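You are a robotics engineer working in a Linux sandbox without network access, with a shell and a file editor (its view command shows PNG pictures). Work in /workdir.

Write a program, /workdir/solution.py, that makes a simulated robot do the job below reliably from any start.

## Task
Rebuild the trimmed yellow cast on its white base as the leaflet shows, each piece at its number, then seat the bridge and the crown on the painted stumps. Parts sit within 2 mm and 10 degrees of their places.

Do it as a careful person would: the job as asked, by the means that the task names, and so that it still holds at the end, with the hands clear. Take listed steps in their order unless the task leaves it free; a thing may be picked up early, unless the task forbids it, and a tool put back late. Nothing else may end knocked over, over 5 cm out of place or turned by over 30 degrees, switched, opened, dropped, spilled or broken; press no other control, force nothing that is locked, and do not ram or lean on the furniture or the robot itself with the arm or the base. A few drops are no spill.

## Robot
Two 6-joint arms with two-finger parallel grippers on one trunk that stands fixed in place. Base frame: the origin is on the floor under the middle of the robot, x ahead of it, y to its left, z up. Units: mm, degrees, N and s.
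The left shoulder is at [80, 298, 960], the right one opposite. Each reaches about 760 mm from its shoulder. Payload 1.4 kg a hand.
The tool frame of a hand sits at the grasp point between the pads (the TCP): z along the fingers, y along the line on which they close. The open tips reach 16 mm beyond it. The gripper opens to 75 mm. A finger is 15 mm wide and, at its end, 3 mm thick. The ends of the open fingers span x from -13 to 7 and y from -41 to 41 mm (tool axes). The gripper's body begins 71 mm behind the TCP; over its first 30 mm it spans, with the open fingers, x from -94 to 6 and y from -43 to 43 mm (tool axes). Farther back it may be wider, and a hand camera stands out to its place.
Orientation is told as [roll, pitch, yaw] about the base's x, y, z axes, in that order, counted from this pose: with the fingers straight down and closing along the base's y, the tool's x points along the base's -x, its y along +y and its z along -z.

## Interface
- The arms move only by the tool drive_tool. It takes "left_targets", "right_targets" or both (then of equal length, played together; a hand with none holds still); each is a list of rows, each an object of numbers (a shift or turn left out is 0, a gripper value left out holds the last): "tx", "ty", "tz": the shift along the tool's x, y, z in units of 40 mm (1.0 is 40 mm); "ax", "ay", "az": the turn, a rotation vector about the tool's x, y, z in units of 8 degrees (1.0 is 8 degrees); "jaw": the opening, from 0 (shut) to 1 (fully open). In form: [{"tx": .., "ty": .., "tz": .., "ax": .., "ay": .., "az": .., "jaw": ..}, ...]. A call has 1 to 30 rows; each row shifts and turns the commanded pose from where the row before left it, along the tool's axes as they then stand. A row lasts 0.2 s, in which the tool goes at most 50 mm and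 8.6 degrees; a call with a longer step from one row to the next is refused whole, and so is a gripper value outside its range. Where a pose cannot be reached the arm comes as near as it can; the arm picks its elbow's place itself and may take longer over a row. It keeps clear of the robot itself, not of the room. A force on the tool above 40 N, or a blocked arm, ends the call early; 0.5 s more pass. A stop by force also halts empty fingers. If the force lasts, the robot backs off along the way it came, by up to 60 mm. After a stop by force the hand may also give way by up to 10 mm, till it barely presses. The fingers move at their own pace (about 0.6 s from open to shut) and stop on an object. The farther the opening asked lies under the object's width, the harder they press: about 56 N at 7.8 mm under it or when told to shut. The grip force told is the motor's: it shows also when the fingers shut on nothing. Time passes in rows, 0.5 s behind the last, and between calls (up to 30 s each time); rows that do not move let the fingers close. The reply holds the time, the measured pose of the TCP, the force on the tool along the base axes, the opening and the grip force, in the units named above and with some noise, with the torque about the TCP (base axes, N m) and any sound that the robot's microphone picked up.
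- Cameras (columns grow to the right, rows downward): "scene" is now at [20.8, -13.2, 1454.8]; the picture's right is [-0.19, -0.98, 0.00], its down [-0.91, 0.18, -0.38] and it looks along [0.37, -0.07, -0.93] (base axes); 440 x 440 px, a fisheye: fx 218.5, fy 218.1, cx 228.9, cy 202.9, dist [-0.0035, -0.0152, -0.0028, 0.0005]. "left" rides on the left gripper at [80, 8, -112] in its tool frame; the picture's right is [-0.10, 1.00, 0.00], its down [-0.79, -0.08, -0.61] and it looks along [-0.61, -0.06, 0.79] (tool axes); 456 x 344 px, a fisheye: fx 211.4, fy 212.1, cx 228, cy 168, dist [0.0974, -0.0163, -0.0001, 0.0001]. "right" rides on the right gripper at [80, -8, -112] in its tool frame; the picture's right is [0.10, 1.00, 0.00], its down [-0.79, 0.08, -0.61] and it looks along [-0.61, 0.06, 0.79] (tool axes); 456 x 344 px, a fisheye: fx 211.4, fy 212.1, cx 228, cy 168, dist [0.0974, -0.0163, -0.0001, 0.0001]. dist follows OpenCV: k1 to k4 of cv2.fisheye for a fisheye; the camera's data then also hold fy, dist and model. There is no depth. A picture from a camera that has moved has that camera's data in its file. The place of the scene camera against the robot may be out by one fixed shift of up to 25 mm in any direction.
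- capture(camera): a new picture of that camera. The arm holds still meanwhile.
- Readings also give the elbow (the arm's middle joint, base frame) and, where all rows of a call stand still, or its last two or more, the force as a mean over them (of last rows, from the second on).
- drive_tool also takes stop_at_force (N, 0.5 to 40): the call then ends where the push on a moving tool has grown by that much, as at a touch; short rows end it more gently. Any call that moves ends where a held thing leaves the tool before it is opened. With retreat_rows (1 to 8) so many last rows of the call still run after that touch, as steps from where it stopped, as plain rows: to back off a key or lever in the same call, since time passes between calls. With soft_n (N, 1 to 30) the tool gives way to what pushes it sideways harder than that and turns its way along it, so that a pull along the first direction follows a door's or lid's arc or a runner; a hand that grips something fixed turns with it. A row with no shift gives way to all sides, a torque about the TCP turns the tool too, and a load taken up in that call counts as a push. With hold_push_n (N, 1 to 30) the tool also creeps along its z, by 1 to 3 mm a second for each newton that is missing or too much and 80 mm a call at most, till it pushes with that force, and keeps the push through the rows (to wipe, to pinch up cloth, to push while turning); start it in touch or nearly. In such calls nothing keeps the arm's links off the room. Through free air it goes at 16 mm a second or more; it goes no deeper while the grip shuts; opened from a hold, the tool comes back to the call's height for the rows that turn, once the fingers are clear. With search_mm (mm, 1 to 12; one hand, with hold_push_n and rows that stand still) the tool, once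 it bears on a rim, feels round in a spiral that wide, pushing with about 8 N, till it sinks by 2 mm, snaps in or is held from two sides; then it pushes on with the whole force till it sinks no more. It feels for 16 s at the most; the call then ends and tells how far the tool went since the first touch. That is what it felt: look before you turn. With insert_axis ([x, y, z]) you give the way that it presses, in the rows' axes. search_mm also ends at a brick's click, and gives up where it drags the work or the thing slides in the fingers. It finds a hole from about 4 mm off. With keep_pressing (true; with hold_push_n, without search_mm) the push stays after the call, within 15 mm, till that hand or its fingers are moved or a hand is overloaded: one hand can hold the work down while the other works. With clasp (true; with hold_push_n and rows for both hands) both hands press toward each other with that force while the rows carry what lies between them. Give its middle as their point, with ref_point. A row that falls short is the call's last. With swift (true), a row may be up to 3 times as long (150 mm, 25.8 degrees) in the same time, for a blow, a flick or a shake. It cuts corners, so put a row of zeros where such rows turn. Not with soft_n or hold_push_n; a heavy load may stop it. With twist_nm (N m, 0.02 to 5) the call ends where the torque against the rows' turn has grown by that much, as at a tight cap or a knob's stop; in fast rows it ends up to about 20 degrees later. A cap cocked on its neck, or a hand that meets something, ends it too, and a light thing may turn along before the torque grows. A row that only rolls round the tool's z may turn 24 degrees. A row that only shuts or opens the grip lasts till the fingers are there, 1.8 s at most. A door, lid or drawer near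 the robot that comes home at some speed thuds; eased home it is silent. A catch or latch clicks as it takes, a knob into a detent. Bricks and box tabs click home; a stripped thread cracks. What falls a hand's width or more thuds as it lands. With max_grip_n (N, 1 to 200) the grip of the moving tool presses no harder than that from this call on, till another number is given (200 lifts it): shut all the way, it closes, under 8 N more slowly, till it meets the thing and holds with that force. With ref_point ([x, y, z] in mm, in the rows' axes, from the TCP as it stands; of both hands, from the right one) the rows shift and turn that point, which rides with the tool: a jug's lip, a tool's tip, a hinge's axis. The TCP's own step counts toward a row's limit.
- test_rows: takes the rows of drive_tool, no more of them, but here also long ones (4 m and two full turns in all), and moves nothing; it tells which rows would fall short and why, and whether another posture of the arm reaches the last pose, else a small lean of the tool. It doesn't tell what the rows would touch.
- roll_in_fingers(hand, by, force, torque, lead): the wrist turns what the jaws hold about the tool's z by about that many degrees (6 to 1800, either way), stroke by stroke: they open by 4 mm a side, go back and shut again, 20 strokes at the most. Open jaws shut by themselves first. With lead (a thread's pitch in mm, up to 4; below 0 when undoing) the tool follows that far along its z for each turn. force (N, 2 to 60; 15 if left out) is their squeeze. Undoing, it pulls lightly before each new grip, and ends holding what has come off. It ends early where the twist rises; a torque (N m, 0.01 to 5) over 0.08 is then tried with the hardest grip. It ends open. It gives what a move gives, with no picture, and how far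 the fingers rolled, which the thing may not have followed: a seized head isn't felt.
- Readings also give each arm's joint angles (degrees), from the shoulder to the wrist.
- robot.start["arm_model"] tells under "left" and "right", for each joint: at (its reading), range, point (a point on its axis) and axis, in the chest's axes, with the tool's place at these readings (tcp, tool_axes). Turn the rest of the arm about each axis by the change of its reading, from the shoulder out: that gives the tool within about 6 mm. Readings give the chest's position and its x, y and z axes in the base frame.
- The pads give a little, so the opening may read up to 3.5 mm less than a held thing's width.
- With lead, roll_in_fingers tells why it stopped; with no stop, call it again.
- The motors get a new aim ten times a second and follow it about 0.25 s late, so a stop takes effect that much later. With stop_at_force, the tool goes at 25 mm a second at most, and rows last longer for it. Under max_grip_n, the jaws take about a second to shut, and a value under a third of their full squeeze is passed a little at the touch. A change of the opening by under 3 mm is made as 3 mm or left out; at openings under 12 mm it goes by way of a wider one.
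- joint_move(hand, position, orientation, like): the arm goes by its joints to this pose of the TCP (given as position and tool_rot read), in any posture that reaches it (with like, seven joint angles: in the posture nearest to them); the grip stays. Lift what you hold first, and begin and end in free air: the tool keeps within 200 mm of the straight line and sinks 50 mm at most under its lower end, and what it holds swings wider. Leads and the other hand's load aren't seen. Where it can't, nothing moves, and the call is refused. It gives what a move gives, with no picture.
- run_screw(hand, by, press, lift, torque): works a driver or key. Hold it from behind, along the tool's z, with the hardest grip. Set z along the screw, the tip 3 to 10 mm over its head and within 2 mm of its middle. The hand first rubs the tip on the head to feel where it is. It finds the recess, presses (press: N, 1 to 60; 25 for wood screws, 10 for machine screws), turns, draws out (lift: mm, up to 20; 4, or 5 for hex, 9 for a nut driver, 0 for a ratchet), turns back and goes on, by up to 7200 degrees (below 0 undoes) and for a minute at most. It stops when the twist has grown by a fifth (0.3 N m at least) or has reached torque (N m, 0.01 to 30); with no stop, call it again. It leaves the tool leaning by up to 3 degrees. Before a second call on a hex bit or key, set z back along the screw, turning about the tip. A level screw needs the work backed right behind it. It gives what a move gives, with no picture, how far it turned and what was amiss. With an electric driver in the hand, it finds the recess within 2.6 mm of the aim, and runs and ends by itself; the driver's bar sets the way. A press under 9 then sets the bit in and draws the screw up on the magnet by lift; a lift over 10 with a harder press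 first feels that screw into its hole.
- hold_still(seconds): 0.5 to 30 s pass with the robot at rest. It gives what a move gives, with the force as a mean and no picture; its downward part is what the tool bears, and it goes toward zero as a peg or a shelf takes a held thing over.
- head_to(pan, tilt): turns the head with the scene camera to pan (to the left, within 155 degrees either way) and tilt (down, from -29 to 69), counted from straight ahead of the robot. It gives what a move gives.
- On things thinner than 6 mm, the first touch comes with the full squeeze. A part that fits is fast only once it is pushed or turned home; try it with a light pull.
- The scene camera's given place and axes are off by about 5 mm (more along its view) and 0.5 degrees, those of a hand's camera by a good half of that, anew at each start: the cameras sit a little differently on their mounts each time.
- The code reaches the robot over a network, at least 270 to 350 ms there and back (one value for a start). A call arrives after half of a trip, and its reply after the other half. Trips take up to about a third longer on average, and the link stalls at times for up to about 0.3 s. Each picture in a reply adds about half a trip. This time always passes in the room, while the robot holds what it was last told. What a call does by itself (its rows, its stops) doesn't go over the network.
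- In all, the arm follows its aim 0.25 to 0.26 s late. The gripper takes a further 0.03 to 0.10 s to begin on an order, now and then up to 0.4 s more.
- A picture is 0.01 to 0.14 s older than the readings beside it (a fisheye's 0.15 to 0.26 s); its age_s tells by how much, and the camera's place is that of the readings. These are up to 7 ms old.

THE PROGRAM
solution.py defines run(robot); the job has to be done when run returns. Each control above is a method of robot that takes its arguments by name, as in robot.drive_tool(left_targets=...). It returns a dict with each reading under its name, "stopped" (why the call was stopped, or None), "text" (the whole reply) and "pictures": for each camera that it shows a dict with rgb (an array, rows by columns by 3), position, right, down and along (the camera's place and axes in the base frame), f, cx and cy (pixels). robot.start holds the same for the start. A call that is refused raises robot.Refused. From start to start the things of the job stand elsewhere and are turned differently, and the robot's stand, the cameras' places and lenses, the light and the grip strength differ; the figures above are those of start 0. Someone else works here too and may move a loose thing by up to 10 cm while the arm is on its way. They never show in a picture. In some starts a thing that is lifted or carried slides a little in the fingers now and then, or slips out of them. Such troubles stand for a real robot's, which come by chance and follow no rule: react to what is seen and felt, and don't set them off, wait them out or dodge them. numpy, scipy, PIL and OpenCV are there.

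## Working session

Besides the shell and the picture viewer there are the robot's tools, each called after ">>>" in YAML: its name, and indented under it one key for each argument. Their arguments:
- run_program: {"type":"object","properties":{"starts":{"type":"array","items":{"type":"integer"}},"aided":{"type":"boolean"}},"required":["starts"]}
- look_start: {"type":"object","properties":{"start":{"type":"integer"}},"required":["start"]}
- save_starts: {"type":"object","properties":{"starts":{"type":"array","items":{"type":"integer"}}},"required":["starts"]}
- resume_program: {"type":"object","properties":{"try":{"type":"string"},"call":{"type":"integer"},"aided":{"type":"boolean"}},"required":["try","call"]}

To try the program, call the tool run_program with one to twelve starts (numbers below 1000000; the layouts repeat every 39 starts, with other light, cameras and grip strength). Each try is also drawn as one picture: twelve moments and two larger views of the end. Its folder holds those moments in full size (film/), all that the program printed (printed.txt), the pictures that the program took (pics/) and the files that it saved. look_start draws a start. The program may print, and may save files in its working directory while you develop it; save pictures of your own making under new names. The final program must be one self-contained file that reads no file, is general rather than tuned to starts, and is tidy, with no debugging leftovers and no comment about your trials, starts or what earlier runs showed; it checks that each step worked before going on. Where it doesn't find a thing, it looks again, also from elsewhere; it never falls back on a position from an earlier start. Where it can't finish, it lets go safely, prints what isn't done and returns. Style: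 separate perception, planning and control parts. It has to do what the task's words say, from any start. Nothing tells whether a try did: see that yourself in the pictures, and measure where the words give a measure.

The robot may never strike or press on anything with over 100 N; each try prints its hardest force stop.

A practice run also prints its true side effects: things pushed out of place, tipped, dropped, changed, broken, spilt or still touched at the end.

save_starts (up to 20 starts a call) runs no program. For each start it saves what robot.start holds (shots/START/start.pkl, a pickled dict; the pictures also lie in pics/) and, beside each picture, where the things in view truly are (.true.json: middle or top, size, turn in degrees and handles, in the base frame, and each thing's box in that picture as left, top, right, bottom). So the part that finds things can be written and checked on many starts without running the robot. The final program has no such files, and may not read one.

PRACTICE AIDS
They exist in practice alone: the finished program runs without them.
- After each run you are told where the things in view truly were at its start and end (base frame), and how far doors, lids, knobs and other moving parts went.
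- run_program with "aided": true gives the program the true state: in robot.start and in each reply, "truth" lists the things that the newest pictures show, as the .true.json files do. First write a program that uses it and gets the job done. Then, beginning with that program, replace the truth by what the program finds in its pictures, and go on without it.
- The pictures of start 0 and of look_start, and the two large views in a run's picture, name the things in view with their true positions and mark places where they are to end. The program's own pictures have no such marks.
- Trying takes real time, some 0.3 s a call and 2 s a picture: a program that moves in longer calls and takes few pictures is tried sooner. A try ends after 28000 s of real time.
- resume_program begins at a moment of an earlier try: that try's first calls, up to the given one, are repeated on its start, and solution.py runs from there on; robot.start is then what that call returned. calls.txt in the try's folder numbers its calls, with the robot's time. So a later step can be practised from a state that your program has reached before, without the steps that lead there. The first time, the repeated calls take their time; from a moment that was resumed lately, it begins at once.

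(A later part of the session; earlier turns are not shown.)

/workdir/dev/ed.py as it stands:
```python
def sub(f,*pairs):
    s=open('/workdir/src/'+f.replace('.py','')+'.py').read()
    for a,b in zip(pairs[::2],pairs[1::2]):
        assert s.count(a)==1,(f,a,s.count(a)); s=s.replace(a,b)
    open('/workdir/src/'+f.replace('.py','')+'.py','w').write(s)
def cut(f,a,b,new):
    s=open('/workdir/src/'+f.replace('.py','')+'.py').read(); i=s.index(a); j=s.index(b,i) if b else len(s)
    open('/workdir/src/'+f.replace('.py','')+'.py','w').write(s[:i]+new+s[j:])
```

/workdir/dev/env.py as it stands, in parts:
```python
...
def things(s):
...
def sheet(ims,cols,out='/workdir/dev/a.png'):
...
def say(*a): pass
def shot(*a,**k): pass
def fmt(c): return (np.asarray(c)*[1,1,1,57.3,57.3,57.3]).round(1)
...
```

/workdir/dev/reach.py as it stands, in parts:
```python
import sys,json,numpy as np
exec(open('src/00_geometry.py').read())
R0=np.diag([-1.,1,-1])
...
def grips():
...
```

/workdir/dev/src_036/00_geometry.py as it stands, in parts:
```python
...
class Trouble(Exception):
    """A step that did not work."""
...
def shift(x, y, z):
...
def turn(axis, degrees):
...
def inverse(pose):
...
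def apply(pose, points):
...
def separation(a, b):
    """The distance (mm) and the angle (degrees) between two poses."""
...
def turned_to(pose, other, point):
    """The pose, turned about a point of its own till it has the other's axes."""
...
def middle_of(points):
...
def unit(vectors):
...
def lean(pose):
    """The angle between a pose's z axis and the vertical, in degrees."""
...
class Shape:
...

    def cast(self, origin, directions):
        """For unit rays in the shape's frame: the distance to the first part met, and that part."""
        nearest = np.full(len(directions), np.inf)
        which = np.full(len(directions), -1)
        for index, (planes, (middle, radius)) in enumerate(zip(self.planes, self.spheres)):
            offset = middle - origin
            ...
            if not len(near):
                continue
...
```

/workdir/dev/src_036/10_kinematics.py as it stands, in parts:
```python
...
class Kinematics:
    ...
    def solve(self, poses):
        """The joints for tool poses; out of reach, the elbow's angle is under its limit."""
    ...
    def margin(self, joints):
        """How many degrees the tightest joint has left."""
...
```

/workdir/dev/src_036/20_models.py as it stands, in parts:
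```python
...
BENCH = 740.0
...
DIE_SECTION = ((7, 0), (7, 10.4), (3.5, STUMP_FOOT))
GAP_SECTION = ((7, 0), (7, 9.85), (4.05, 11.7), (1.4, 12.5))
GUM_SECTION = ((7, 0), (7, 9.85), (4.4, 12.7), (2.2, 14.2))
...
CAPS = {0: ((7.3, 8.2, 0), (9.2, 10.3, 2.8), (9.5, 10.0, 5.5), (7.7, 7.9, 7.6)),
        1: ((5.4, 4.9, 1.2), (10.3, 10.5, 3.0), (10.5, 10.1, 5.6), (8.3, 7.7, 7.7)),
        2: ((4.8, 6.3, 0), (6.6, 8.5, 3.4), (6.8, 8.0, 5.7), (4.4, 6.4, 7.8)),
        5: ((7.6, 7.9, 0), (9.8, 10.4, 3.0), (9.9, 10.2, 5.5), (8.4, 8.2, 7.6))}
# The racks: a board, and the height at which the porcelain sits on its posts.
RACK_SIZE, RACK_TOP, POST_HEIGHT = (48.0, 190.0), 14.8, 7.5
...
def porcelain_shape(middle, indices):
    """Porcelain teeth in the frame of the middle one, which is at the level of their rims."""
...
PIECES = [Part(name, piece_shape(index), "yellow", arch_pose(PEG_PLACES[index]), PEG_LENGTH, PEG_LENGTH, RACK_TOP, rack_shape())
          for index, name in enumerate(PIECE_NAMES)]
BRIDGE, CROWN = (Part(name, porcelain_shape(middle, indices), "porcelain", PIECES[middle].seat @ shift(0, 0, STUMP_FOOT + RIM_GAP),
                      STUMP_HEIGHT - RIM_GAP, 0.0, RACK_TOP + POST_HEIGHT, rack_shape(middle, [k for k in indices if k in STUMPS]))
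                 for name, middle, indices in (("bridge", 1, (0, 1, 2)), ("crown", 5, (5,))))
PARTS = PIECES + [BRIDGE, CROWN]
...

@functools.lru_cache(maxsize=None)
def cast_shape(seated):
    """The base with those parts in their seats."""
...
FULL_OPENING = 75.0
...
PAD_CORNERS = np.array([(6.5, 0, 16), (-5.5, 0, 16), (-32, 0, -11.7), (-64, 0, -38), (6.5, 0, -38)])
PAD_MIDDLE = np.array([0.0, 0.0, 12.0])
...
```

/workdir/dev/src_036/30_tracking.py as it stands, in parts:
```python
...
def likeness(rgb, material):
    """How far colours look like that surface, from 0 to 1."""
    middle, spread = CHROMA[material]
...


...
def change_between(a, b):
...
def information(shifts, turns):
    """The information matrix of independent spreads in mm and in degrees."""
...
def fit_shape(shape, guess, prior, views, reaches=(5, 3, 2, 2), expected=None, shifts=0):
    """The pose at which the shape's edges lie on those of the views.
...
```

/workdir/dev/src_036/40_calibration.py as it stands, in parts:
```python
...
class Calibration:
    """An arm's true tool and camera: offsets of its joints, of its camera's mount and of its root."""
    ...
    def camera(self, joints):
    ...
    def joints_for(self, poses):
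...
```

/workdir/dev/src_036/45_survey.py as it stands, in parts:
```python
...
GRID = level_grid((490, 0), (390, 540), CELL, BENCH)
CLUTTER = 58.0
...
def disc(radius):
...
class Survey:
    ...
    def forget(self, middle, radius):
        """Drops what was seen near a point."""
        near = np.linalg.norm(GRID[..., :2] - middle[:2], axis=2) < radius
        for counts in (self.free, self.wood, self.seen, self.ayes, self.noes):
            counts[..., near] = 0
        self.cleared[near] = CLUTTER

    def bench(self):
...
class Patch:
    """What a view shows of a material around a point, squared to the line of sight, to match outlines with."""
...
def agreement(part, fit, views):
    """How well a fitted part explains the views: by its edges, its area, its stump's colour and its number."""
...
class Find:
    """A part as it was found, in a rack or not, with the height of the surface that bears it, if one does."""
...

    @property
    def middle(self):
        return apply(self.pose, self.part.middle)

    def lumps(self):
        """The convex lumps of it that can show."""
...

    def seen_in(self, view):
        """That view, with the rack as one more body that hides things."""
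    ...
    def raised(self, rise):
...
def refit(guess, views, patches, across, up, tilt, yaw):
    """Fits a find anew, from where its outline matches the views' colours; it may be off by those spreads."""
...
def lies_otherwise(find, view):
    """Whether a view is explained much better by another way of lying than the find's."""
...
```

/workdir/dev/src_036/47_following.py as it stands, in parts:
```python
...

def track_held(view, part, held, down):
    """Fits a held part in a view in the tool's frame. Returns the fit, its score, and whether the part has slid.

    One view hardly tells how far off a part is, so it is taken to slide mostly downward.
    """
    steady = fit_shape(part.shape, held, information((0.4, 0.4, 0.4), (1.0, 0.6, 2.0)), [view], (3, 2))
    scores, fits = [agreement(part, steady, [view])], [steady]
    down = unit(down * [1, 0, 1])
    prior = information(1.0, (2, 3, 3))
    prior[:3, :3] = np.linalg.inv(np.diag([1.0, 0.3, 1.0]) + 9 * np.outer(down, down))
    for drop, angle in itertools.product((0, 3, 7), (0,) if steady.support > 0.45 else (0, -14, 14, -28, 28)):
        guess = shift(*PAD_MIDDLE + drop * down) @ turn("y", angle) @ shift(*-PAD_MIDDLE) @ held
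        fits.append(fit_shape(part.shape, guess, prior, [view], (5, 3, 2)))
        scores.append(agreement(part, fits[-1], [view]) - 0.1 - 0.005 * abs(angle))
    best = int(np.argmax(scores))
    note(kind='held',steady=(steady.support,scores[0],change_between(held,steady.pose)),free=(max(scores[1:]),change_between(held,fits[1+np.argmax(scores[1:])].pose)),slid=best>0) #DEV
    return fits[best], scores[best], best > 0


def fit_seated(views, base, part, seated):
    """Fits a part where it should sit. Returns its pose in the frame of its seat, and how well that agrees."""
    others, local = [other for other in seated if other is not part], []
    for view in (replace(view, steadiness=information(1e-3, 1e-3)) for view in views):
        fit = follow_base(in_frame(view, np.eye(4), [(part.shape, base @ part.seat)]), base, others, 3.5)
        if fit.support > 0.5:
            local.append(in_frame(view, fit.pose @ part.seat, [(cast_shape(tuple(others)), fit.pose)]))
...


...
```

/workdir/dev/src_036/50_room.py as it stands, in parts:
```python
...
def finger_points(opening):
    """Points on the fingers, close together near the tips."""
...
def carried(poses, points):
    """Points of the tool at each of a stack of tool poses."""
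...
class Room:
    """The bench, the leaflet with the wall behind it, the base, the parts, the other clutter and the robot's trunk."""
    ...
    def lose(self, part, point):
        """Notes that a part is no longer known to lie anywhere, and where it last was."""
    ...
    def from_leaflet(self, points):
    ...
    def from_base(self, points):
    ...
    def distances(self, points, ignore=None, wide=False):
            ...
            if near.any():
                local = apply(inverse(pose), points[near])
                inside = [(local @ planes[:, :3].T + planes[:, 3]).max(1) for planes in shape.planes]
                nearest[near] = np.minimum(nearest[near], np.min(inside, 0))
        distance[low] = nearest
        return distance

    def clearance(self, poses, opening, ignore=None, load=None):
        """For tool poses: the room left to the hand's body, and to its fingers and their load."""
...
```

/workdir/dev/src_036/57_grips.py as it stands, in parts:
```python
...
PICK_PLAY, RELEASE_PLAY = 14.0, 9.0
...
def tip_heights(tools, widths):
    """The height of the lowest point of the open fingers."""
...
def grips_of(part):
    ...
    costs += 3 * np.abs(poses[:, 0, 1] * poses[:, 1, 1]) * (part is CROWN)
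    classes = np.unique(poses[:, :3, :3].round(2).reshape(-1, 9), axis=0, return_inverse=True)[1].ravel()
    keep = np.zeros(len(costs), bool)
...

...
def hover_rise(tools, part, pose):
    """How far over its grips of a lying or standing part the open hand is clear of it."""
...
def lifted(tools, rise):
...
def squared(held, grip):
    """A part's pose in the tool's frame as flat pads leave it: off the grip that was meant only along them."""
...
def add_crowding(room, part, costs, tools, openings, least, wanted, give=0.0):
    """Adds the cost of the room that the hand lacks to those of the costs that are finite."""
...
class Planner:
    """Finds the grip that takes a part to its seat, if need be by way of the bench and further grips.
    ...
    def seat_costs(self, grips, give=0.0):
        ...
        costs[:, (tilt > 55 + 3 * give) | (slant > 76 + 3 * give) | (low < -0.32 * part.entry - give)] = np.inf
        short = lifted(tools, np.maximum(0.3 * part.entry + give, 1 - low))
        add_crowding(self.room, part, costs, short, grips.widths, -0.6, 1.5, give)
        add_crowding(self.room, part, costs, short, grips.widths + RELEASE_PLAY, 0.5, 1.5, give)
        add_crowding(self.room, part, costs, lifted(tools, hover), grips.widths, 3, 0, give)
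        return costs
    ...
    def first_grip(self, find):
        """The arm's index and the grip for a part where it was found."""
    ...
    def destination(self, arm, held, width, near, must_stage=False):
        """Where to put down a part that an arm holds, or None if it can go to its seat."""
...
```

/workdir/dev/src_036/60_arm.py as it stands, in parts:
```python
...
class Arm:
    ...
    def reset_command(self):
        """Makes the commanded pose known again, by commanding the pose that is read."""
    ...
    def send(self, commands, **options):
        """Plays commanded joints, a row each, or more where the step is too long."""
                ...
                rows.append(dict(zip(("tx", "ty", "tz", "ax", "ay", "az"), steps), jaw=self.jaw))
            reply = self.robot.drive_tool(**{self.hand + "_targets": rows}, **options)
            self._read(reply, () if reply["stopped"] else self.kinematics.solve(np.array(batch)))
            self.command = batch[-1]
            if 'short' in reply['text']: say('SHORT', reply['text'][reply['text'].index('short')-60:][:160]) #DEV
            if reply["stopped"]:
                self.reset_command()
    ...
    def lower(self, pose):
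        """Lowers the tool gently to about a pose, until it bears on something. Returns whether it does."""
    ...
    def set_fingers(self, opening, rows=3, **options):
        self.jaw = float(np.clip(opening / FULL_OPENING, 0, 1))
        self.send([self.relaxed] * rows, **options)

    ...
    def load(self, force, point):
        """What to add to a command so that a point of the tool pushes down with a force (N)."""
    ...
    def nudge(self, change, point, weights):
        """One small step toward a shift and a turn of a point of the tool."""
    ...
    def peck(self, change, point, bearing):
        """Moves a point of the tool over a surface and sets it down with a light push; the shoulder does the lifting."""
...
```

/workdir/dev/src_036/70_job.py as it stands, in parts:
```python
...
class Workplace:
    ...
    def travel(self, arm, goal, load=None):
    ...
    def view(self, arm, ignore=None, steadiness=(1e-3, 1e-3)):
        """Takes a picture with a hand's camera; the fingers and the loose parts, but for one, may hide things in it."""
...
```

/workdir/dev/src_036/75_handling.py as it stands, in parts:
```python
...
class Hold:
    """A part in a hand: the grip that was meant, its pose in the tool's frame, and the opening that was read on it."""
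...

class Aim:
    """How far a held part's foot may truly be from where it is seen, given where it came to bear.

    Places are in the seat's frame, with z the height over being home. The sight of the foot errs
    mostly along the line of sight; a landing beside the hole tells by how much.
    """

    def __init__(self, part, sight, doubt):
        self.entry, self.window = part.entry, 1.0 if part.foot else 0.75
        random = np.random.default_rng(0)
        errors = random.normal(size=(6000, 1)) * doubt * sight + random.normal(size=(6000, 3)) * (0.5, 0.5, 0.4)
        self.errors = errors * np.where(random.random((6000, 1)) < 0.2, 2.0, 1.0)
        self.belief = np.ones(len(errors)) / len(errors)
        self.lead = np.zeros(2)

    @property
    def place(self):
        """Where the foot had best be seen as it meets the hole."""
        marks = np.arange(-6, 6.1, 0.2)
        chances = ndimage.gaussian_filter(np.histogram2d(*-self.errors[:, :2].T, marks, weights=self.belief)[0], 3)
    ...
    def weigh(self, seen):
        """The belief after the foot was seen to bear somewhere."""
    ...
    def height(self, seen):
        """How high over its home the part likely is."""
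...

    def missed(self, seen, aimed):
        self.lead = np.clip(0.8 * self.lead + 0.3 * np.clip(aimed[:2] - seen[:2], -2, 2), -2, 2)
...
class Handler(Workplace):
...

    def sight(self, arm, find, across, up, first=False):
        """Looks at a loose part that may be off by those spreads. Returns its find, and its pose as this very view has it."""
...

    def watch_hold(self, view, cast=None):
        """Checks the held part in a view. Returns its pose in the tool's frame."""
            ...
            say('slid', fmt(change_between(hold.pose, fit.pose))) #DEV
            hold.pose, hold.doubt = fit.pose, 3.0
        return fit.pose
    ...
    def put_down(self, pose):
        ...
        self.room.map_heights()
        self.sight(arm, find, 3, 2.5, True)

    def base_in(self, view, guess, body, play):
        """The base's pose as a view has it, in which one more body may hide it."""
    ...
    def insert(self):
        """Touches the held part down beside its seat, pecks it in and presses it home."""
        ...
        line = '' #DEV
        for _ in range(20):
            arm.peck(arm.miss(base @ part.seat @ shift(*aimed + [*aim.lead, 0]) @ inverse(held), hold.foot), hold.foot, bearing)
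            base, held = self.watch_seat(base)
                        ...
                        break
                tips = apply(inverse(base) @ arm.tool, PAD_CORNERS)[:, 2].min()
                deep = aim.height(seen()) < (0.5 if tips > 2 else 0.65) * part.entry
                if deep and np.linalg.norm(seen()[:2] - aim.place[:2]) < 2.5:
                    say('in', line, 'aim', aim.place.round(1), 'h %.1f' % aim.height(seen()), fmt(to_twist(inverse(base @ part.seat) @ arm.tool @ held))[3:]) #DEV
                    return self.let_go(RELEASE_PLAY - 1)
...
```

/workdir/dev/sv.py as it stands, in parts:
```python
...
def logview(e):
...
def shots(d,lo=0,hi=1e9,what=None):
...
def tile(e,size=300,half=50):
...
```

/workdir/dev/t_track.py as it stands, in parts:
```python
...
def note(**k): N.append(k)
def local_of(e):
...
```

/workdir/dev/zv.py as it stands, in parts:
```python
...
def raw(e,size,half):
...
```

```bash
cd /workdir && python - <<'E'
import sys; sys.path.insert(0,'dev')
from ed import *
sub('20_models','GAP_SECTION = ((7, 0), (7, 9.85), (4.05, 11.7), (1.4, 12.5))','GAP_SECTION = ((7, 0), (7, 9.85), (2.5, 12.45))')
sub('00_geometry','''    def cast(self, origin, directions):''','''    def distance(self, points):
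        """About how far points of the shape's frame are from it."""
        return np.min([(points @ planes[:, :3].T + planes[:, 3]).max(-1) for planes in self.planes], 0)

    def cast(self, origin, directions):''')
sub('50_room','''                local = apply(inverse(pose), points[near])
                inside = [(local @ planes[:, :3].T + planes[:, 3]).max(1) for planes in shape.planes]
                nearest[near] = np.minimum(nearest[near], np.min(inside, 0))
''','''                nearest[near] = np.minimum(nearest[near], shape.distance(apply(inverse(pose), points[near])))
''')
sub('45_survey','''        """Drops what was seen near a point."""
        near = np.linalg.norm(GRID[..., :2] - middle[:2], axis=2) < radius
        for counts in (self.free, self.wood, self.seen, self.ayes, self.noes):
            counts[..., near] = 0
        self.cleared[near] = CLUTTER
''','''        """Drops what was seen of parts near a point."""
        near = np.linalg.norm(GRID[..., :2] - middle[:2], axis=2) < radius
        self.ayes[:, near] = self.noes[:, near] = 0
''')
cut('47_following','def track_held','def fit_seated','''def track_held(view, part, held, down):
    """Fits a held part in a view in the tool's frame. Returns the fit, its score, and whether the part has slid.

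    One view hardly tells how far off a part is, or how it is pitched. So only a shift across the
    line of sight shows a slide, which is taken to go mostly downward.
    """
    steady = fit_shape(part.shape, held, information((0.4, 0.4, 0.4), (1.0, 0.6, 2.0)), [view], (3, 2))
    options = [(agreement(part, steady, [view]), 0.0, steady)]
    across, down = unit(np.cross((0, 1, 0), apply(held, part.middle) - view.camera[:3, 3])), unit(down * [1, 0, 1])
    spread = np.diag([1.0, 0.3, 1.0]) + 9 * np.outer(down, down)
    prior = information(1.0, (1.0, 0.6, 2.0))
    prior[:3, :3] = np.linalg.inv(spread)
    for slide, angle in itertools.product((0, -3, 3, -6, 6), (0,) if steady.support > 0.35 or part is CROWN else (0, -14, 14, -28, 28)):
        turned = shift(*PAD_MIDDLE) @ turn("y", angle) @ shift(*-PAD_MIDDLE) @ held
        guess = shift(*slide * spread @ across / (across @ spread @ across)) @ turned
        fit = fit_shape(part.shape, guess, prior, [view], (4, 3, 2), turned)
        seen = abs(change_between(held, fit.pose)[:3] @ across)
        if seen > 1.2 or angle:
            options.append((agreement(part, fit, [view]), 0.1 + 0.01 * seen + 0.25 * bool(angle), fit))
    score, doubt, fit = max(options, key=lambda option: option[0] - option[1])
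    note(kind='held',steady=(steady.support,options[0][0],change_between(held,steady.pose)),free=[(s,d,f.support,change_between(held,f.pose)) for s,d,f in options[1:]]) #DEV
    return fit, score, doubt > 0


''')
E
(python dev/t_track.py 036_start[02] > dev/o1.txt &  python dev/t_track.py 036_start[56] > dev/o2.txt; wait); cat dev/o1.txt dev/o2.txt
```

```text
start0 602 bridg sup 0.47 sc 0.72 | 0.69 0.41 [-2.5 0.6 0.2]
start0 604 bridg sup 0.52 sc 0.72 | 0.68 0.38 [ 3. -9. -0.2]
start0 606 bridg sup 0.50 sc 0.67 | 0.63 0.38 [ 0.8 -5.7 -0.6]
start0 608 bridg sup 0.43 sc 0.66 | 0.56 0.29 [-0.6 -3. -0.5]
start0 693 crown SLID sup 0.25 sc 0.39 | 0.62 0.61 [-7. -6.9 0.2]
start0 695 crown sup 0.50 sc 0.58 | 0.36 0.16 [2.7 2.9 0. ]
start0 697 crown sup 0.39 sc 0.51 | 0.42 0.22 [-5.1 -5.6 -0. ]
start0 699 crown sup 0.44 sc 0.61 | 0.54 0.34 [ 1.7 1.6 -0. ]
start0 701 crown sup 0.43 sc 0.61 | 0.47 0.21 [ 1.7 1.7 -0. ]
start0 703 crown sup 0.45 sc 0.64 | 0.42 0.21 [ 2.3 2.7 -0. ]
runs/036_start0 74
start2 683 bridg sup 0.71 sc 0.74 | 0.58 0.48 [-0.4 -5. 0.4]
start2 685 bridg sup 0.62 sc 0.69 | 0.58 0.48 [ 0.7 -7.7 -0.6]
start2 721 crown sup 0.46 sc 0.64 | 0.62 0.46 [-3.8 -7.1 0.1]
start2 723 crown sup 0.53 sc 0.70 | 0.71 0.50 [ 3. 2.6 -0. ]
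start2 725 crown sup 0.31 sc 0.50 | 0.57 0.41 [-4. -6.6 0.1]
start2 727 crown sup 0.29 sc 0.45 | 0.51 0.33 [-3. -4.9 0. ]
start2 729 crown sup 0.38 sc 0.58 | 0.58 0.46 [ 2.5 5. -0. ]
start2 731 crown SLID sup 0.45 sc 0.31 | 0.53 0.48 [-1.8 -5.5 0. ]
start2 914 crown sup 0.38 sc 0.51 | 0.56 0.55 [-2.2 -1.7 -0.1]
start2 948 crown sup 0.57 sc 0.28 | 0.19 0.37 [-1.6 -1.9 0.1]
runs/036_start2 82
start6 170 gap p SLID sup 0.29 sc 0.97 | 1.36 0.88 [-1.8 -2.6 0.2]
start6 563 gap p sup 0.54 sc 0.56 | 0.32 0.09 [-2.2 -2.9 0.1]
start6 567 gap p sup 0.53 sc 0.56 | 0.32 0.05 [-3.8 0.9 0.2]
start6 569 gap p sup 0.71 sc 0.74 | 0.63 0.50 [0.8 2.4 0.8]
start6 571 gap p sup 0.52 sc 0.60 | 0.37 0.08 [-2.6 -2.8 0.2]
start6 689 gap p SLID sup 0.50 sc 0.68 | 1.01 0.64 [ 2.5 1.3 -0.8]
start6 692 gap p SLID sup 0.49 sc 0.83 | 1.18 0.86 [-2.9 -0.6 0.3]
start6 743 gap p sup 0.54 sc 0.46 | 0.29 0.15 [-8.6 3.1 0.2]
start6 745 gap p sup 0.60 sc 0.41 | 0.20 0.16 [-8.4 2.7 -0.1]
start6 747 gap p sup 0.66 sc 0.57 | 0.39 0.24 [-8. 2.7 -0.1]
start6 749 gap p sup 0.72 sc 0.74 | 0.49 0.21 [-5.8 2.4 0.2]
runs/036_start6 38
start5 861 bridg sup 0.65 sc 1.18 | 1.26 0.72 [ 2.4 -6. -1.3]
start5 863 bridg sup 0.64 sc 1.20 | 1.27 0.72 [ 3. -6.8 -1. ]
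start5 894 crown SLID sup 0.30 sc 0.43 | 1.08 0.77 [-3.3 -3.6 0.2]
runs/036_start5 79
```

```bash
cd /workdir && cat > dev/t_hv.py <<'E'
exec(open('/workdir/dev/zv.py').read().split("if sys.argv[0].endswith('zv")[0])
ims=[]; half=float(sys.argv[2])
for s,cs in eval(sys.argv[1]):
    S=shots('runs/'+s); first=None
    for e in S:
        if e['what']!='held': first=None; continue
        if first is None: first=e['held']
        if e['call'] in cs:
            e0=dict(e,parts=[(e['parts'][0][0],e['tool']@(first if len(sys.argv)<4 else e['held']))]); ims+=[raw(e0,250,half),tile(e0,250,half)]
sheet(ims,6)
E
python dev/t_hv.py "[('036_start0',[604,690,693,699]),('036_start2',[685,721,727,731]),('036_start5',[861]),('036_start6',[563,689,745])]" 24
```

```text
(no output)
```

View /workdir/dev/a.png

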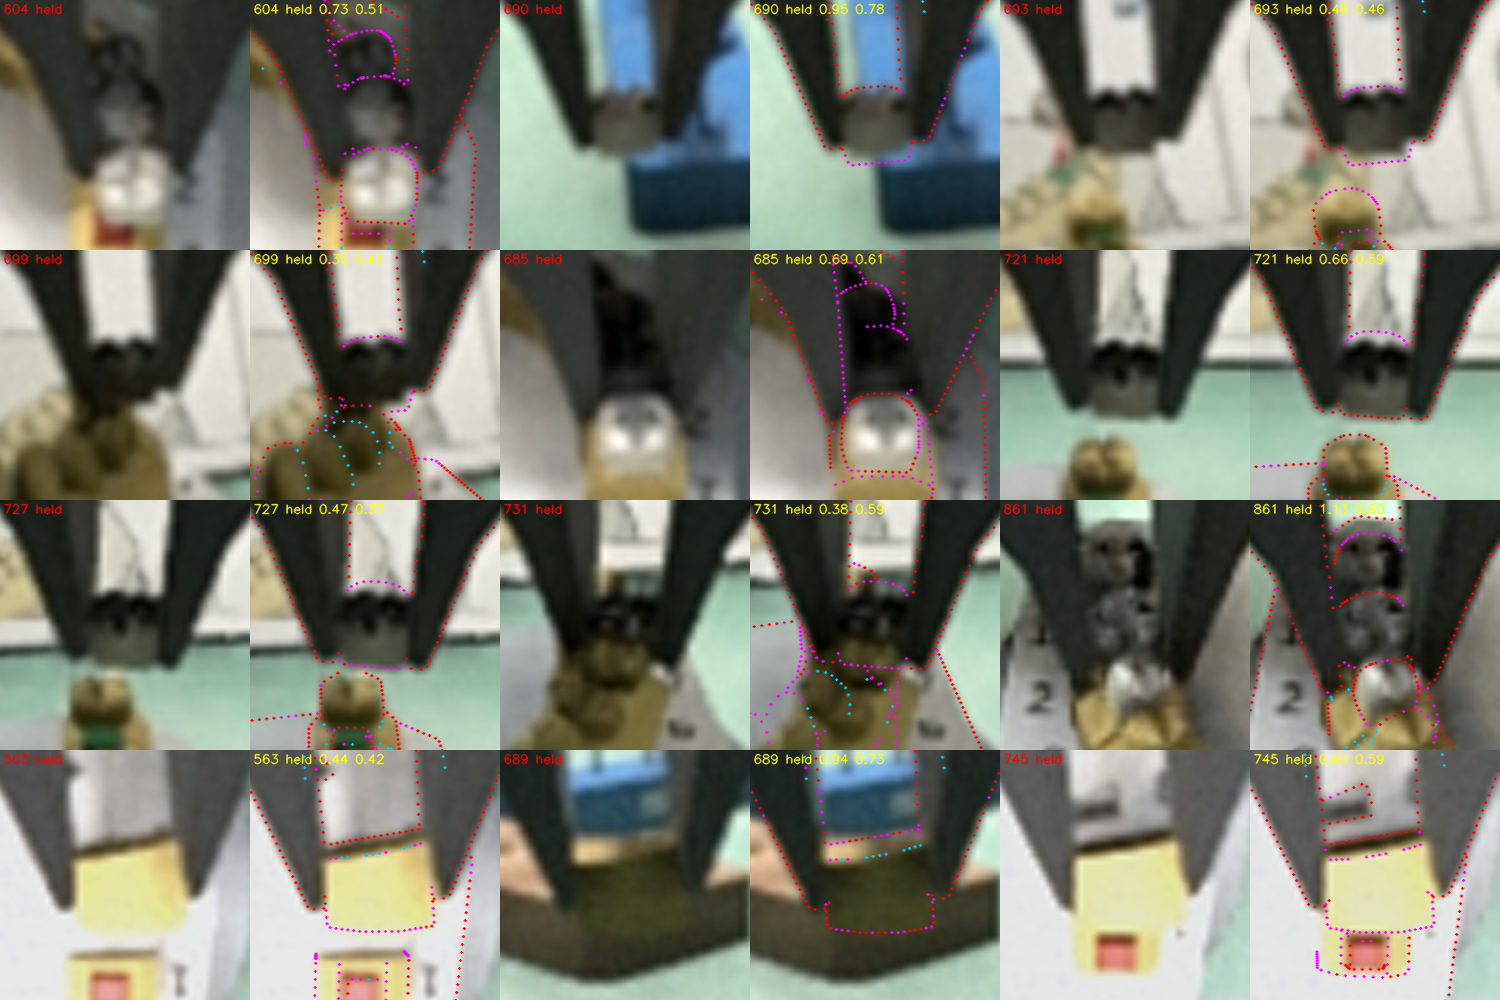

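```bash
cd /workdir && cat > dev/fit6.py <<'E'
exec(open('/workdir/dev/sv.py').read().split("if sys.argv[0]")[0])
cases=[]
for d,rng in (('036_start0',(620,700)),('036_start2',(697,728)),('036_start5',(873,903)),('035_start4',(0,1e9))):
    E=[e for e in shots('runs/'+d,*rng) if e['parts'] and e['parts'][0][0] is CROWN and e['what'] in('sight','held')]
    first=None
    for e in E[:40]:
        v=logview(e); v.shaded=True; T=e['parts'][0][1]
        if e['what']=='held':
            if first is None: first=e['held'] if d!='036_start5' else shift(-3.3,0,-3.6)@e['held']
            T=e['tool']@first
            if e['cast'] is not None:
                v.others+=[(cast_shape(tuple(e['seated'])),e['cast'])]
                if apply(inverse(e['cast']@CROWN.seat),T[:3,3])[2]<11: continue
        else:
            first=None
            if lean(T)>5: continue
            if e['guess'].racked: v.others+=[(CROWN.rack,T)]
        cases.append((d,e['call'],e['what'],v,T))
print(len(cases))
def score(caps):
    CAPS[5]=caps; sh=porcelain_shape(5,(5,)); out={'sight':[],'held':[]}
    for d,c,w,v,T in cases:
        f=fit_shape(sh,T,information(1.0,0.5),[v],(3,2,2)); out[w].append(f.support)
    return np.mean(out['sight']),np.mean(out['held'])
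c0=np.array(CAPS[5]); best=sum(score(c0)); print(score(c0))
for it in range(2):
  for name,idx in (('top z',[(3,2)]),('top size',[(3,0),(3,1)]),('rim size',[(0,0),(0,1)]),('r2 z',[(2,2)]),('r1 z',[(1,2)]),('r1 size',[(1,0),(1,1)]),('r2 size',[(2,0),(2,1)])):
    for s in (-0.4,0.4):
        while True:
            c=c0.copy()
            for i in idx: c[i]+=s
            r=score(c)
            if sum(r)>best+0.004: best=sum(r); c0=c; print(name,s,'%.3f %.3f'%r)
            else: break
print(c0.tolist())
E
time python dev/fit6.py; python - <<'E'
import json,glob
for f in glob.glob('/workdir/shots/[0-2]/pics/000_scene.true.json'):
    print([t for t in json.load(open(f))['things'] if 'crown' in t['name']])
E
```

```text
74
(np.float64(0.6578325729955915), np.float64(0.5547884696143476))
top z -0.4 0.663 0.578
top z -0.4 0.665 0.606
rim size -0.4 0.667 0.625
rim size -0.4 0.663 0.638
r2 z -0.4 0.665 0.645
r2 z -0.4 0.667 0.649
r2 size -0.4 0.670 0.657
[[6.799999999999999, 7.1, 0.0], [9.8, 10.4, 3.0], [9.5, 9.799999999999999, 4.699999999999999], [8.4, 8.2, 6.799999999999999]]
[]
[]
[]
real	0m18.623s
user	0m18.757s
sys	0m0.185s
```

```bash
cd /workdir && python - <<'E'
import sys; sys.path.insert(0,'dev')
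from ed import *
sub('20_models','5: ((7.6, 7.9, 0), (9.8, 10.4, 3.0), (9.9, 10.2, 5.5), (8.4, 8.2, 7.6))}','5: ((7.2, 7.5, 0), (9.8, 10.4, 3.0), (9.6, 9.9, 4.9), (8.4, 8.2, 7.0))}')
sub('30_tracking','''    off = ((np.log(rgb[..., 0] / rgb[..., 1]) - middle[0]) / spread[0]) ** 2 \\
        + ((np.log(rgb[..., 2] / rgb[..., 1]) - middle[1]) / spread[1]) ** 2
''','''    red, blue = (np.log(rgb[..., channel] / rgb[..., 1]) - due for channel, due in zip((0, 2), middle))
    if material == "yellow":
        bleached = np.clip((rgb[..., 1] - 195) / 35, 0, 1)
        blue = np.minimum(blue, 0) + np.maximum(blue - 0.3 * bleached, 0) * (1 + 0.5 * bleached)
    off = (red / spread[0]) ** 2 + (blue / spread[1]) ** 2
''','"""How far colours look like that surface, from 0 to 1."""','"""How far colours look like that surface, from 0 to 1; strong light bleaches the yellow."""')
sub('47_following','''        if seen > 1.2 or angle:
            options.append((agreement(part, fit, [view]), 0.1 + 0.01 * seen + 0.25 * bool(angle), fit))
''','''        score = agreement(part, fit, [view]) if seen > 1.2 or angle else 0.0
        if score > 0.8:
            options.append((score, 0.1 + 0.01 * seen + 0.25 * bool(angle), fit))
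''')
E
(python dev/t_track.py 036_start[02] > dev/o1.txt &  python dev/t_track.py 036_start[56] > dev/o2.txt; wait); cat dev/o1.txt dev/o2.txt
```

```text
start0 602 bridg sup 0.47 sc 0.72 | None
start0 604 bridg sup 0.52 sc 0.72 | None
start0 606 bridg sup 0.50 sc 0.67 | None
start0 608 bridg sup 0.43 sc 0.66 | None
start0 693 crown sup 0.40 sc 0.45 | None
start0 695 crown sup 0.40 sc 0.47 | None
start0 697 crown sup 0.42 sc 0.48 | None
start0 699 crown sup 0.33 sc 0.29 | None
start0 701 crown sup 0.41 sc 0.28 | None
start0 703 crown sup 0.40 sc 0.27 | None
runs/036_start0 74
start2 683 bridg sup 0.71 sc 0.74 | None
start2 685 bridg sup 0.62 sc 0.69 | None
start2 721 crown sup 0.61 sc 0.69 | None
start2 723 crown sup 0.45 sc 0.65 | None
start2 725 crown sup 0.44 sc 0.56 | None
start2 727 crown sup 0.38 sc 0.49 | None
start2 729 crown sup 0.50 sc 0.63 | None
start2 731 crown sup 0.49 sc 0.34 | None
start2 914 crown sup 0.44 sc 0.53 | None
start2 948 crown sup 0.59 sc 0.30 | None
runs/036_start2 82
start6 170 gap p SLID sup 0.29 sc 0.97 | 1.36 0.88 [-1.8 -2.6 0.2]
start6 689 gap p SLID sup 0.50 sc 0.69 | 1.00 0.63 [ 2.5 1.2 -0.8]
start6 692 gap p SLID sup 0.49 sc 0.83 | 1.18 0.86 [-2.9 -0.6 0.3]
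runs/036_start6 38
start5 861 bridg sup 0.65 sc 1.18 | 1.26 0.72 [ 2.4 -6. -1.3]
start5 863 bridg sup 0.64 sc 1.20 | 1.27 0.72 [ 3. -6.8 -1. ]
start5 894 crown SLID sup 0.33 sc 0.46 | 1.12 0.79 [-2.2 -5.6 -0.1]
runs/036_start5 79
```

```bash
cd /workdir && cat > dev/t_slide.py <<'E'
exec(open('/workdir/dev/t_track.py').read().split("if sys.argv[0].endswith('t_track")[0])
import collections
R=collections.defaultdict(list)
for d in glob.glob('runs/%s*'%sys.argv[1]):
    S=shots(d); first=None; seq=[]; seqs=[]
    for e in S:
        if e['what']!='held':
            if len(seq)>3: seqs.append(seq)
            seq=[]
        else: seq.append(e)
    for seq in seqs:
        p=seq[0]['parts'][0][0]; first=seq[0]['held']
        if (d[-1],seq[0]['call']) in (('6',170),('5',894)): first=seq[1]['held'] if d[-1]=='6' else shift(-3,0,-3.5)@first
        V=[(local_of(e),-e['tool'][2,:3]) for e in seq[1:4]]
        ref=track_held(V[1][0],p,first,V[1][1])[0].pose
        for dist,ang in ((2.5,0),(5,0),(1,10)):
            H=shift(*-dist*V[0][1]*[1,0,1])@shift(*PAD_MIDDLE)@turn('y',ang)@shift(*-PAD_MIDDLE)@ref
            for v,down in V:
                fit,sc,slid=track_held(v,p,H,down)
                if slid: H=fit.pose
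            foot=np.array([0,0,-p.foot]); err=apply(fit.pose,foot)-apply(ref,foot); s=unit(apply(ref,foot)-v.camera[:3,3])
            R[(p.name[:5] if p in(BRIDGE,CROWN) else 'piece',dist,ang)].append('%.1f'%np.linalg.norm(err-err@s*s))
for k in sorted(R): print(k,' '.join(R[k]))
E
(python dev/t_slide.py 036_start[02] > dev/o1.txt &  python dev/t_slide.py 036_start[56] > dev/o2.txt; wait); cat dev/o1.txt dev/o2.txt
```

```text
('bridg', 1, 10) 1.1 1.1
('bridg', 2.5, 0) 0.5 0.0
('bridg', 5, 0) 0.2 0.4
('crown', 1, 10) 0.3 0.9
('crown', 2.5, 0) 0.3 2.3
('crown', 5, 0) 6.6 4.0
('piece', 1, 10) 3.1 2.3 2.5 2.7 2.2 0.7 1.9 2.0 2.7 2.1 1.9 2.1 1.8 2.6 0.7 1.7
('piece', 2.5, 0) 0.2 0.1 0.2 0.4 0.2 0.2 0.1 0.1 0.3 0.2 0.2 0.1 0.3 0.1 0.2 0.1
('piece', 5, 0) 0.3 0.2 0.3 0.3 0.3 0.3 0.1 0.1 0.1 0.2 0.2 0.1 0.8 0.2 0.2 0.0
('bridg', 1, 10) 0.6
('bridg', 2.5, 0) 0.1
('bridg', 5, 0) 0.2
('piece', 1, 10) 2.6 2.4 3.8 3.9 2.2 2.2 4.4 2.3 2.1 2.2 2.8
('piece', 2.5, 0) 0.3 0.1 0.4 0.3 0.2 0.4 0.2 0.1 0.1 0.3 0.1
('piece', 5, 0) 0.4 0.1 0.4 0.3 0.4 0.5 0.3 0.4 0.6 0.4 0.1
```

```bash
cd /workdir && python - <<'E'
import sys; sys.path.insert(0,'dev')
from ed import *
sub('57_grips','''@functools.lru_cache(maxsize=None)
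def grips_of(part):''','''def beside_neighbour(part, tools, widths):
    """Which grips keep the fingers off the piece that was seated last while a piece goes in."""
    other = PIECES[max(PIECES.index(part) - 1, 0)] if part in PIECES else part
    if other is part:
        return np.ones(len(tools), bool)
    points = finger_points(0.0)
    points = points[points[:, 2] > 0]
    points = points + (widths[:, None, None] - 1) / 2 * np.repeat([[0, -1, 0], [0, 1, 0]], len(points) // 2, 0)
    return other.shape.distance(carried(inverse(other.seat) @ part.seat @ lifted(tools, 0.55 * part.entry), points)).min(1) > 1.3


@functools.lru_cache(maxsize=None)
def grips_of(part):''','''    classes = np.unique(poses''','''    fair.append(fair[0] & (costs < 2.5))
    fair[-1][fair[-1]] = beside_neighbour(part, poses[fair[-1]], widths[fair[-1]])
    classes = np.unique(poses''',
'''        short = lifted(tools, np.maximum(0.3 * part.entry + give, 1 - low))
        add_crowding(self.room, part, costs, short, grips.widths, -0.6, 1.5, give)
        add_crowding(self.room, part, costs, short, grips.widths + RELEASE_PLAY, 0.5, 1.5, give)
''','''        entered, deep = (lifted(tools, np.maximum(share * part.entry + 0.7 * give, 1 - low)) for share in (0.55, 0.3))
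        add_crowding(self.room, part, costs, entered, grips.widths - 1, 0.2, 2.0, give)
        add_crowding(self.room, part, costs, deep, grips.widths - 1, -3.0, 0.5, give)
        add_crowding(self.room, part, costs, deep, grips.widths + RELEASE_PLAY, 0.5, 1.5, give)
''')
cut('75_handling','class Aim:','    @property\n    def place','''class Aim:
    """How far a held part's foot may truly be from where it is seen, given where it came to bear.

    Places are in the seat's frame, with z the height over being home. The sight of the foot errs
    mostly along the line of sight, and a little to the near side; a landing beside the hole tells
    by how much. Now and then the part has also slid unseen.
    """

    def __init__(self, part, sight, doubt):
        self.entry, self.window = part.entry, 1.0 if part.foot else 0.75
        random, count = np.random.default_rng(0), 12000
        errors = random.normal(size=(count, 1)) * doubt * sight + random.normal(size=(count, 3)) * (0.5, 0.5, 0.4)
        kind = random.random((count, 1))
        slides = random.normal((0, 0, -1.5), (1.2, 0.6, 2.0), (count, 3))
        self.errors = 1.3 * sight + errors * np.where(kind < 0.2, 2.0, 1.0) + slides * (kind > 0.9)
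        self.belief = np.ones(count) / count
        self.lead = np.zeros(2)

''')
sub('75_handling','''    def missed(self, seen, aimed):''','''    def well_in(self, seen):
        """Whether the part is likely so far in that it can be let go."""
        true = seen + self.errors
        return self.weigh(seen) @ ((np.linalg.norm(true[:, :2], axis=1) < self.window + 0.8) & (true[:, 2] < 0.65 * self.entry)) > 0.65

    def missed(self, seen, aimed):''')
cut('75_handling','    def sight(self','    def watch_hold','''    def sight(self, arm, find, across, up, yaw=2.0, toppled=False):
        """Looks at a loose part that may be off by those spreads, or even have toppled.

        Returns its find, and its pose as this very view has it.
        """
        view = replace(self.view(arm, find.part), shaded=True)
        if find.floor is None:
            base = self.base_in(view, self.room.base, (find.part.shape, find.pose), 3.5)
            return find, base @ inverse(self.room.base) @ find.pose
        options = []
        for reach in (0, 3 + 2 * across, 18):
            patch = Patch(find.seen_in(view), find.part.material, middle_of(np.vstack(find.lumps())), reach)
            options.append(refit(find, [view], [patch], across, up, 0.4, 0.3 if find.part is CROWN else yaw))
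            seen, fit = max(options, key=lambda item: item[0].score - 0.008 * np.sum((item[0].middle - find.middle) ** 2) / across ** 2)
            if reach and seen.score > 0.8 and fit.support > 0.45:
                break
        shot(arm, view, 'sight', [(find.part, fit.pose)], score=seen.score, support=fit.support, d=change_between(find.pose, fit.pose), guess=find, first=yaw>2) #DEV
        if seen.score < 0.55 or fit.support < 0.35 or (toppled and lies_otherwise(seen, view)):
            self.room.lose(find.part, find.middle)
            raise Trouble("the %s is not where it was" % find.part.name)
        self.room.loose[find.part] = seen
        return seen, turned_to(fit.pose, seen.pose, find.part.middle)

    def feel_floor(self, arm, find, tool, width):
        """Touches down beside a part with the open fingers, if there is room, to learn the height of what bears it."""
        if find.floor is None:
            return None
        drop = tip_heights(tool, width) - find.floor
        tool = lifted(tool, -drop)
        body, tips = self.room.clearance(lifted(tool, 4), width + PICK_PLAY, find.part)
        roomy = body > 11 and tips > 1 and arm.kinematics.margin(arm.calibration.joints_for(tool)) > 2
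        if not ((roomy or drop < 3) and arm.lower(tool)):
            return None
        off = tip_heights(arm.tool, width) - find.floor + 0.3
        if off > 8:
            self.room.lose(find.part, find.middle)
            raise Trouble("the fingers do not get down beside the %s" % find.part.name)
        return off

    def pick(self, find, arm, grip):
        """Takes a part with a grip and lifts it clear."""
        part, tool = find.part, find.pose @ grip.poses
        rise = hover_rise(tool, part, find.pose)
        arm.jaw = (grip.widths + PICK_PLAY) / FULL_OPENING
        self.travel(arm, arm.calibration.joints_for(lifted(tool, rise)))
        arm.reset_command()
        planned, (find, pose) = find, self.sight(arm, find, 5, 2.5, 5.0)
        if np.any(np.greater(separation(planned.pose, find.pose), (12, 15))):
            raise Trouble("the %s has been moved" % part.name)

        def goal():
            tool = pose @ grip.poses
            tool = turned_to(tool, arm.tool, PAD_MIDDLE) if separation(tool, arm.tool)[1] < 3.5 else tool
            return tool if find.floor is None else lifted(tool, max(0, find.floor + 0.6 - tip_heights(tool, grip.widths)))

        for _ in range(3):
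            arm.slide(lifted(goal(), rise - 10))
            _, pose = self.sight(arm, find, 2.5, 2.0)
            if np.linalg.norm(arm.miss(goal(), PAD_MIDDLE)[:2]) < 3:
                break
        off = self.feel_floor(arm, find, goal(), grip.widths)
        if off is not None:
            find, pose = self.sight(arm, find.raised(off), 3, 0.5)
        arm.slide(goal(), 5)
        closing = unit(arm.tool[:3, 1] * [1, 1, 0])
        axes = np.array([closing, np.cross(closing, (0, 0, 1)), (0, 0, 1)])
        allowed = np.array([2.0, 1.4, 1.2] if part in PIECES and lean(find.pose) < 1 else [2.0, 1.2, 0.8])
        for tries in range(9):
            _, pose = self.sight(arm, find, *((2.5, 2.0) if off is None else (1.5, 0.6)))
            miss = arm.miss(goal(), PAD_MIDDLE)
            excess = np.abs(axes @ miss[:3] / allowed).max()
            if excess < 1 + 0.15 * tries or tries == 8:
                break
            arm.nudge(miss, PAD_MIDDLE, (1, 1, 1.5, 0.25, 0.25, 0.25))
        if excess > 2.2:
            raise Trouble("the fingers do not get to the %s" % part.name)
        before = arm.tool #DEV
        arm.set_fingers(0, 7, max_grip_n=self.GRIP_FORCE)
        say('pick', part.name, arm.hand, 'tilt', round(np.degrees(np.arcsin(tool[2, 0]))), 'off', off and round(off, 1), 'tries', tries, (axes@miss[:3]).round(1), 'w', round(grip.widths, 1), arm.opening, 'sc %.2f' % find.score, 'sank', fmt(change_between(before, arm.tool))[:3]) #DEV
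        self.room.lose(part, find.middle)
        if not -4 < arm.opening - grip.widths < 1.5:
            raise Trouble("the fingers do not hold the %s as meant" % part.name)
        self.hold = Hold(arm, part, grip.poses, squared(inverse(arm.tool) @ pose, grip.poses), arm.opening, 2.5 if off is None else 1.2)
        arm.rise(13, 4)
        arm.rise(24 - 10 * (not find.racked))
        self.hold.pose = self.watch_hold(self.view(arm))

''')
sub('75_handling','self.sight(arm, find, 3, 2.5, True)','self.sight(arm, find, 3, 2.5, 5.0, toppled=True)',
'''        for _ in range(20):
            arm.peck(''','''        first = base
        for _ in range(12):
            if np.any(np.greater(separation(first, base), 5)):
                break
            arm.peck(''','''                tips = apply(inverse(base) @ arm.tool, PAD_CORNERS)[:, 2].min()
                deep = aim.height(seen()) < (0.5 if tips > 2 else 0.65) * part.entry
                if deep and np.linalg.norm(seen()[:2] - aim.place[:2]) < 2.5:
''','''                if aim.well_in(seen()):
''','hold.pose, hold.doubt = fit.pose, 3.0','hold.pose, hold.doubt = fit.pose, 2.5')
sub('60_arm','self.send([self.relaxed] * rows, **options)','self.send([self.kinematics.solve(self.command)] * rows, **options)',
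'''            reply = self.robot.drive_tool(''','''            was = self.motors #DEV
            reply = self.robot.drive_tool(''','''            self.command = batch[-1]
''','''            self.command = batch[-1]
            note(kind='send', hand=self.hand, by=sys._getframe(1).f_code.co_name, was=was, now=self.motors, commands=self.kinematics.solve(np.array(batch))) #DEV
''')
E
cat > dev/t_all.py <<'E'
exec(open('/workdir/dev/env.py').read())
def room_of(s):
    th=things(s); r=Room(); r.leaflet_doubt=8; rng=np.random.default_rng(s)
    for f in sorted(glob.glob('/workdir/runs/*_start%d/pics/*.true.json'%s))[:60]:
        for t in json.load(open(f))['things']: th.setdefault(t['name'],t)
    b=th['white cast base']; r.base=shift(*b['centre'][:2],794)@turn('z',b['yaw'])
    t=th.get('cast leaflet'); r.leaflet=shift(*t['centre'][:2],BENCH)@turn('z',t['yaw'])@shift(0,-96,0) if t else shift(900,0,BENCH)@turn('z',-90)
    H=np.zeros(GRID.shape[:2],np.float32)
    for n,t in th.items():
        part=[p for p in PARTS if n.endswith(p.name)]
        if part:
            p=part[0]; racked=t['foot_top_z'][0]>743
            rest=p.rests[1+rng.integers(2)] if t['tilt']>45 else shift(0,0,p.racked-p.foot)@p.upright if racked else p.upright
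            r.loose[p]=Find(p,shift(*t['centre'][:2],BENCH)@turn('z',t['yaw'])@rest,racked,BENCH+RACK_TOP*racked)
        elif 'base' not in n and 'leaflet' not in n:
            loc=apply(inverse(shift(*t['centre'][:2],BENCH)@turn('z',t['yaw'])),GRID)
            H[(np.abs(loc[...,:2])<np.array(t['size'][:2])/2+2).all(-1)]=RACK_TOP if 'rack' in n else t['foot_top_z'][1]-740
    r.heights,r.wide_heights=cv2.dilate(H,disc(1)),cv2.dilate(H,disc(5))
    r.open_bench=(H==0)&(r.from_base(GRID)>5)&(r.from_leaflet(GRID+[0,0,10])>5)&(GRID[...,0]>270)&(np.abs(GRID[...,1])<350)
    return r
cals=[Calibration(h) for h in('left','right')]
if sys.argv[0].endswith('t_all.py'):
  t=time.time(); print([len(grips_of(p).costs) for p in PARTS],round(time.time()-t))
  for s in eval(sys.argv[1]):
    room=room_of(s); row='%d'%s
    for p in PARTS:
        row+=' '+p.name[:3]+':'
        if p in room.loose:
          f=room.loose[p]
          try:
            for it in range(4):
                pl=Planner(p,room,cals); i,g=pl.first_grip(f); T=f.pose@g.poses; del room.loose[p]
                d=pl.destination(i,inverse(g.poses),g.widths,T[:3,3])
                if d is None:
                    tool=room.base@p.seat@g.poses; gap=room.clearance(lifted(tool,.55*p.entry),g.widths-1,p)[1]
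                    row+='%d/%.1f/%.0f'%(np.degrees(np.arcsin(g.poses[2,0])),g.costs,min(gap,9)); break
                row+='S' if lean(d)<10 else 'L'; f=room.loose[p]=Find(p,d)
          except Trouble as e: row+='NOGRIP'; room.loose.pop(p,None)
        room.seated.append(p)
    print(row,flush=True)
E
(python dev/t_all.py "range(0,10)" > dev/o1.txt 2>&1 &  python dev/t_all.py "range(10,20)" > dev/o2.txt 2>&1; wait); cat dev/o1.txt dev/o2.txt
```

```text
[1676, 1775, 1746, 3129, 1726, 1694, 1582, 3774, 2119] 74
0 red: gap:0/0.6/2 blu:0/0.6/2 sho:0/0.2/3 lon:-22/1.0/6 gre:7/0.6/2 mol:S-7/0.6/2 bri:7/-0.1/2 cro:
1 red:S-7/0.1/9 gap: blu:-14/0.6/1 sho:0/0.7/2 lon:S-14/0.7/3 gre: mol:LS-7/0.6/2 bri:-7/0.4/2 cro:
2 red:0/0.1/8 gap:0/0.6/2 blu:-22/0.8/2 sho:-7/0.8/3 lon:-7/0.7/3 gre:0/0.5/2 mol:S0/0.6/2 bri:0/0.2/2 cro:
3 red:14/0.2/9 gap:14/0.5/2 blu:S14/0.7/2 sho:-22/1.4/6 lon:S-22/1.0/6 gre:S-22/0.7/1 mol: bri:-22/0.8/3 cro:
4 red:-37/0.3/9 gap:S0/0.4/1 blu: sho:0/0.2/3 lon:S0/0.4/4 gre:S-7/0.7/2 mol:S-7/0.6/2 bri:7/-0.1/2 cro:
5 red:14/0.2/9 gap:0/0.4/1 blu:S0/0.6/2 sho:S0/0.7/2 lon:-29/1.0/4 gre:S0/0.5/2 mol:LS0/0.6/1 bri:S0/0.0/2 cro:
6 red:0/0.1/8 gap:-7/-0.1/-0 blu:0/0.7/2 sho:0/0.2/3 lon:-14/0.6/3 gre:-7/0.7/2 mol:S-7/0.6/2 bri:7/-0.1/2 cro:
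7 red:-29/0.2/9 gap:-37/0.9/2 blu:S-22/0.9/2 sho:-22/1.4/2 lon:-22/1.0/6 gre:-29/0.8/2 mol:LS-29/0.7/2 bri:S14/-0.0/2 cro:
8 red:-22/0.2/9 gap:S-22/0.9/2 blu:-22/0.9/2 sho:S-14/1.0/3 lon:S0/0.4/4 gre:0/0.5/2 mol:LS0/0.6/2 bri:S-22/0.5/3 cro:
9 red:0/0.1/8 gap:-7/0.6/2 blu:-7/1.0/2 sho:-7/0.6/3 lon:0/0.4/4 gre:S-7/0.6/2 mol:S-7/0.6/2 bri:0/0.2/2 cro:
[1676, 1775, 1746, 3129, 1726, 1694, 1582, 3774, 2119] 74
10 red:0/0.1/8 gap:S0/0.4/1 blu:-14/0.6/1 sho:-7/0.6/3 lon:-14/0.7/3 gre:S-7/0.6/2 mol:LS-7/0.6/2 bri:0/0.0/2 cro:
11 red:S-22/0.2/9 gap:S-22/0.7/2 blu:0/1.0/3 sho:-22/1.4/6 lon:-37/1.7/6 gre:S-22/0.7/1 mol:S-29/0.7/2 bri:7/0.8/2 cro:
12 red:S0/0.1/8 gap:S-7/0.7/2 blu:-7/0.8/1 sho:0/0.2/3 lon:-14/0.6/5 gre:-14/0.8/2 mol:LS-14/0.7/2 bri:-7/0.4/2 cro:
13 red:0/0.1/8 gap:0/0.4/1 blu:0/0.6/2 sho:0/0.2/3 lon:-14/0.6/3 gre:-14/0.8/2 mol:LS0/0.6/2 bri:7/-0.1/2 cro:
14 red:-14/0.2/9 gap:-22/0.8/2 blu:22/0.7/2 sho:-14/1.0/4 lon:S-22/1.4/5 gre:S-22/0.8/2 mol:S-22/0.8/2 bri:0/0.0/2 cro:
15 red:-37/0.3/9 gap: blu:0/0.6/2 sho:0/0.7/2 lon:0/1.1/2 gre:-14/0.8/2 mol:L45/1.2/3 bri:-30/1.9/2 cro:
16 red: gap:-7/0.6/2 blu:S-7/1.0/2 sho:0/0.2/3 lon:-7/0.9/5 gre:-7/0.6/2 mol:LS0/0.6/2 bri:0/0.2/2 cro:
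17 red:0/0.2/8 gap:-14/0.8/1 blu:S0/0.6/2 sho:0/0.2/3 lon:0/0.4/4 gre:-22/0.8/2 mol:LS0/0.6/1 bri:0/0.0/2 cro:
18 red:0/0.1/8 gap:0/0.6/2 blu:-7/0.8/1 sho:0/0.2/3 lon:-14/0.6/5 gre:0/0.5/2 mol:S-7/0.6/2 bri:7/-0.1/2 cro:
19 red:0/0.2/8 gap:7/0.5/2 blu:0/1.0/3 sho:-14/1.0/3 lon:0/1.1/2 gre:0/0.5/2 mol:45/1.2/3 bri:0/0.0/2 cro:
```

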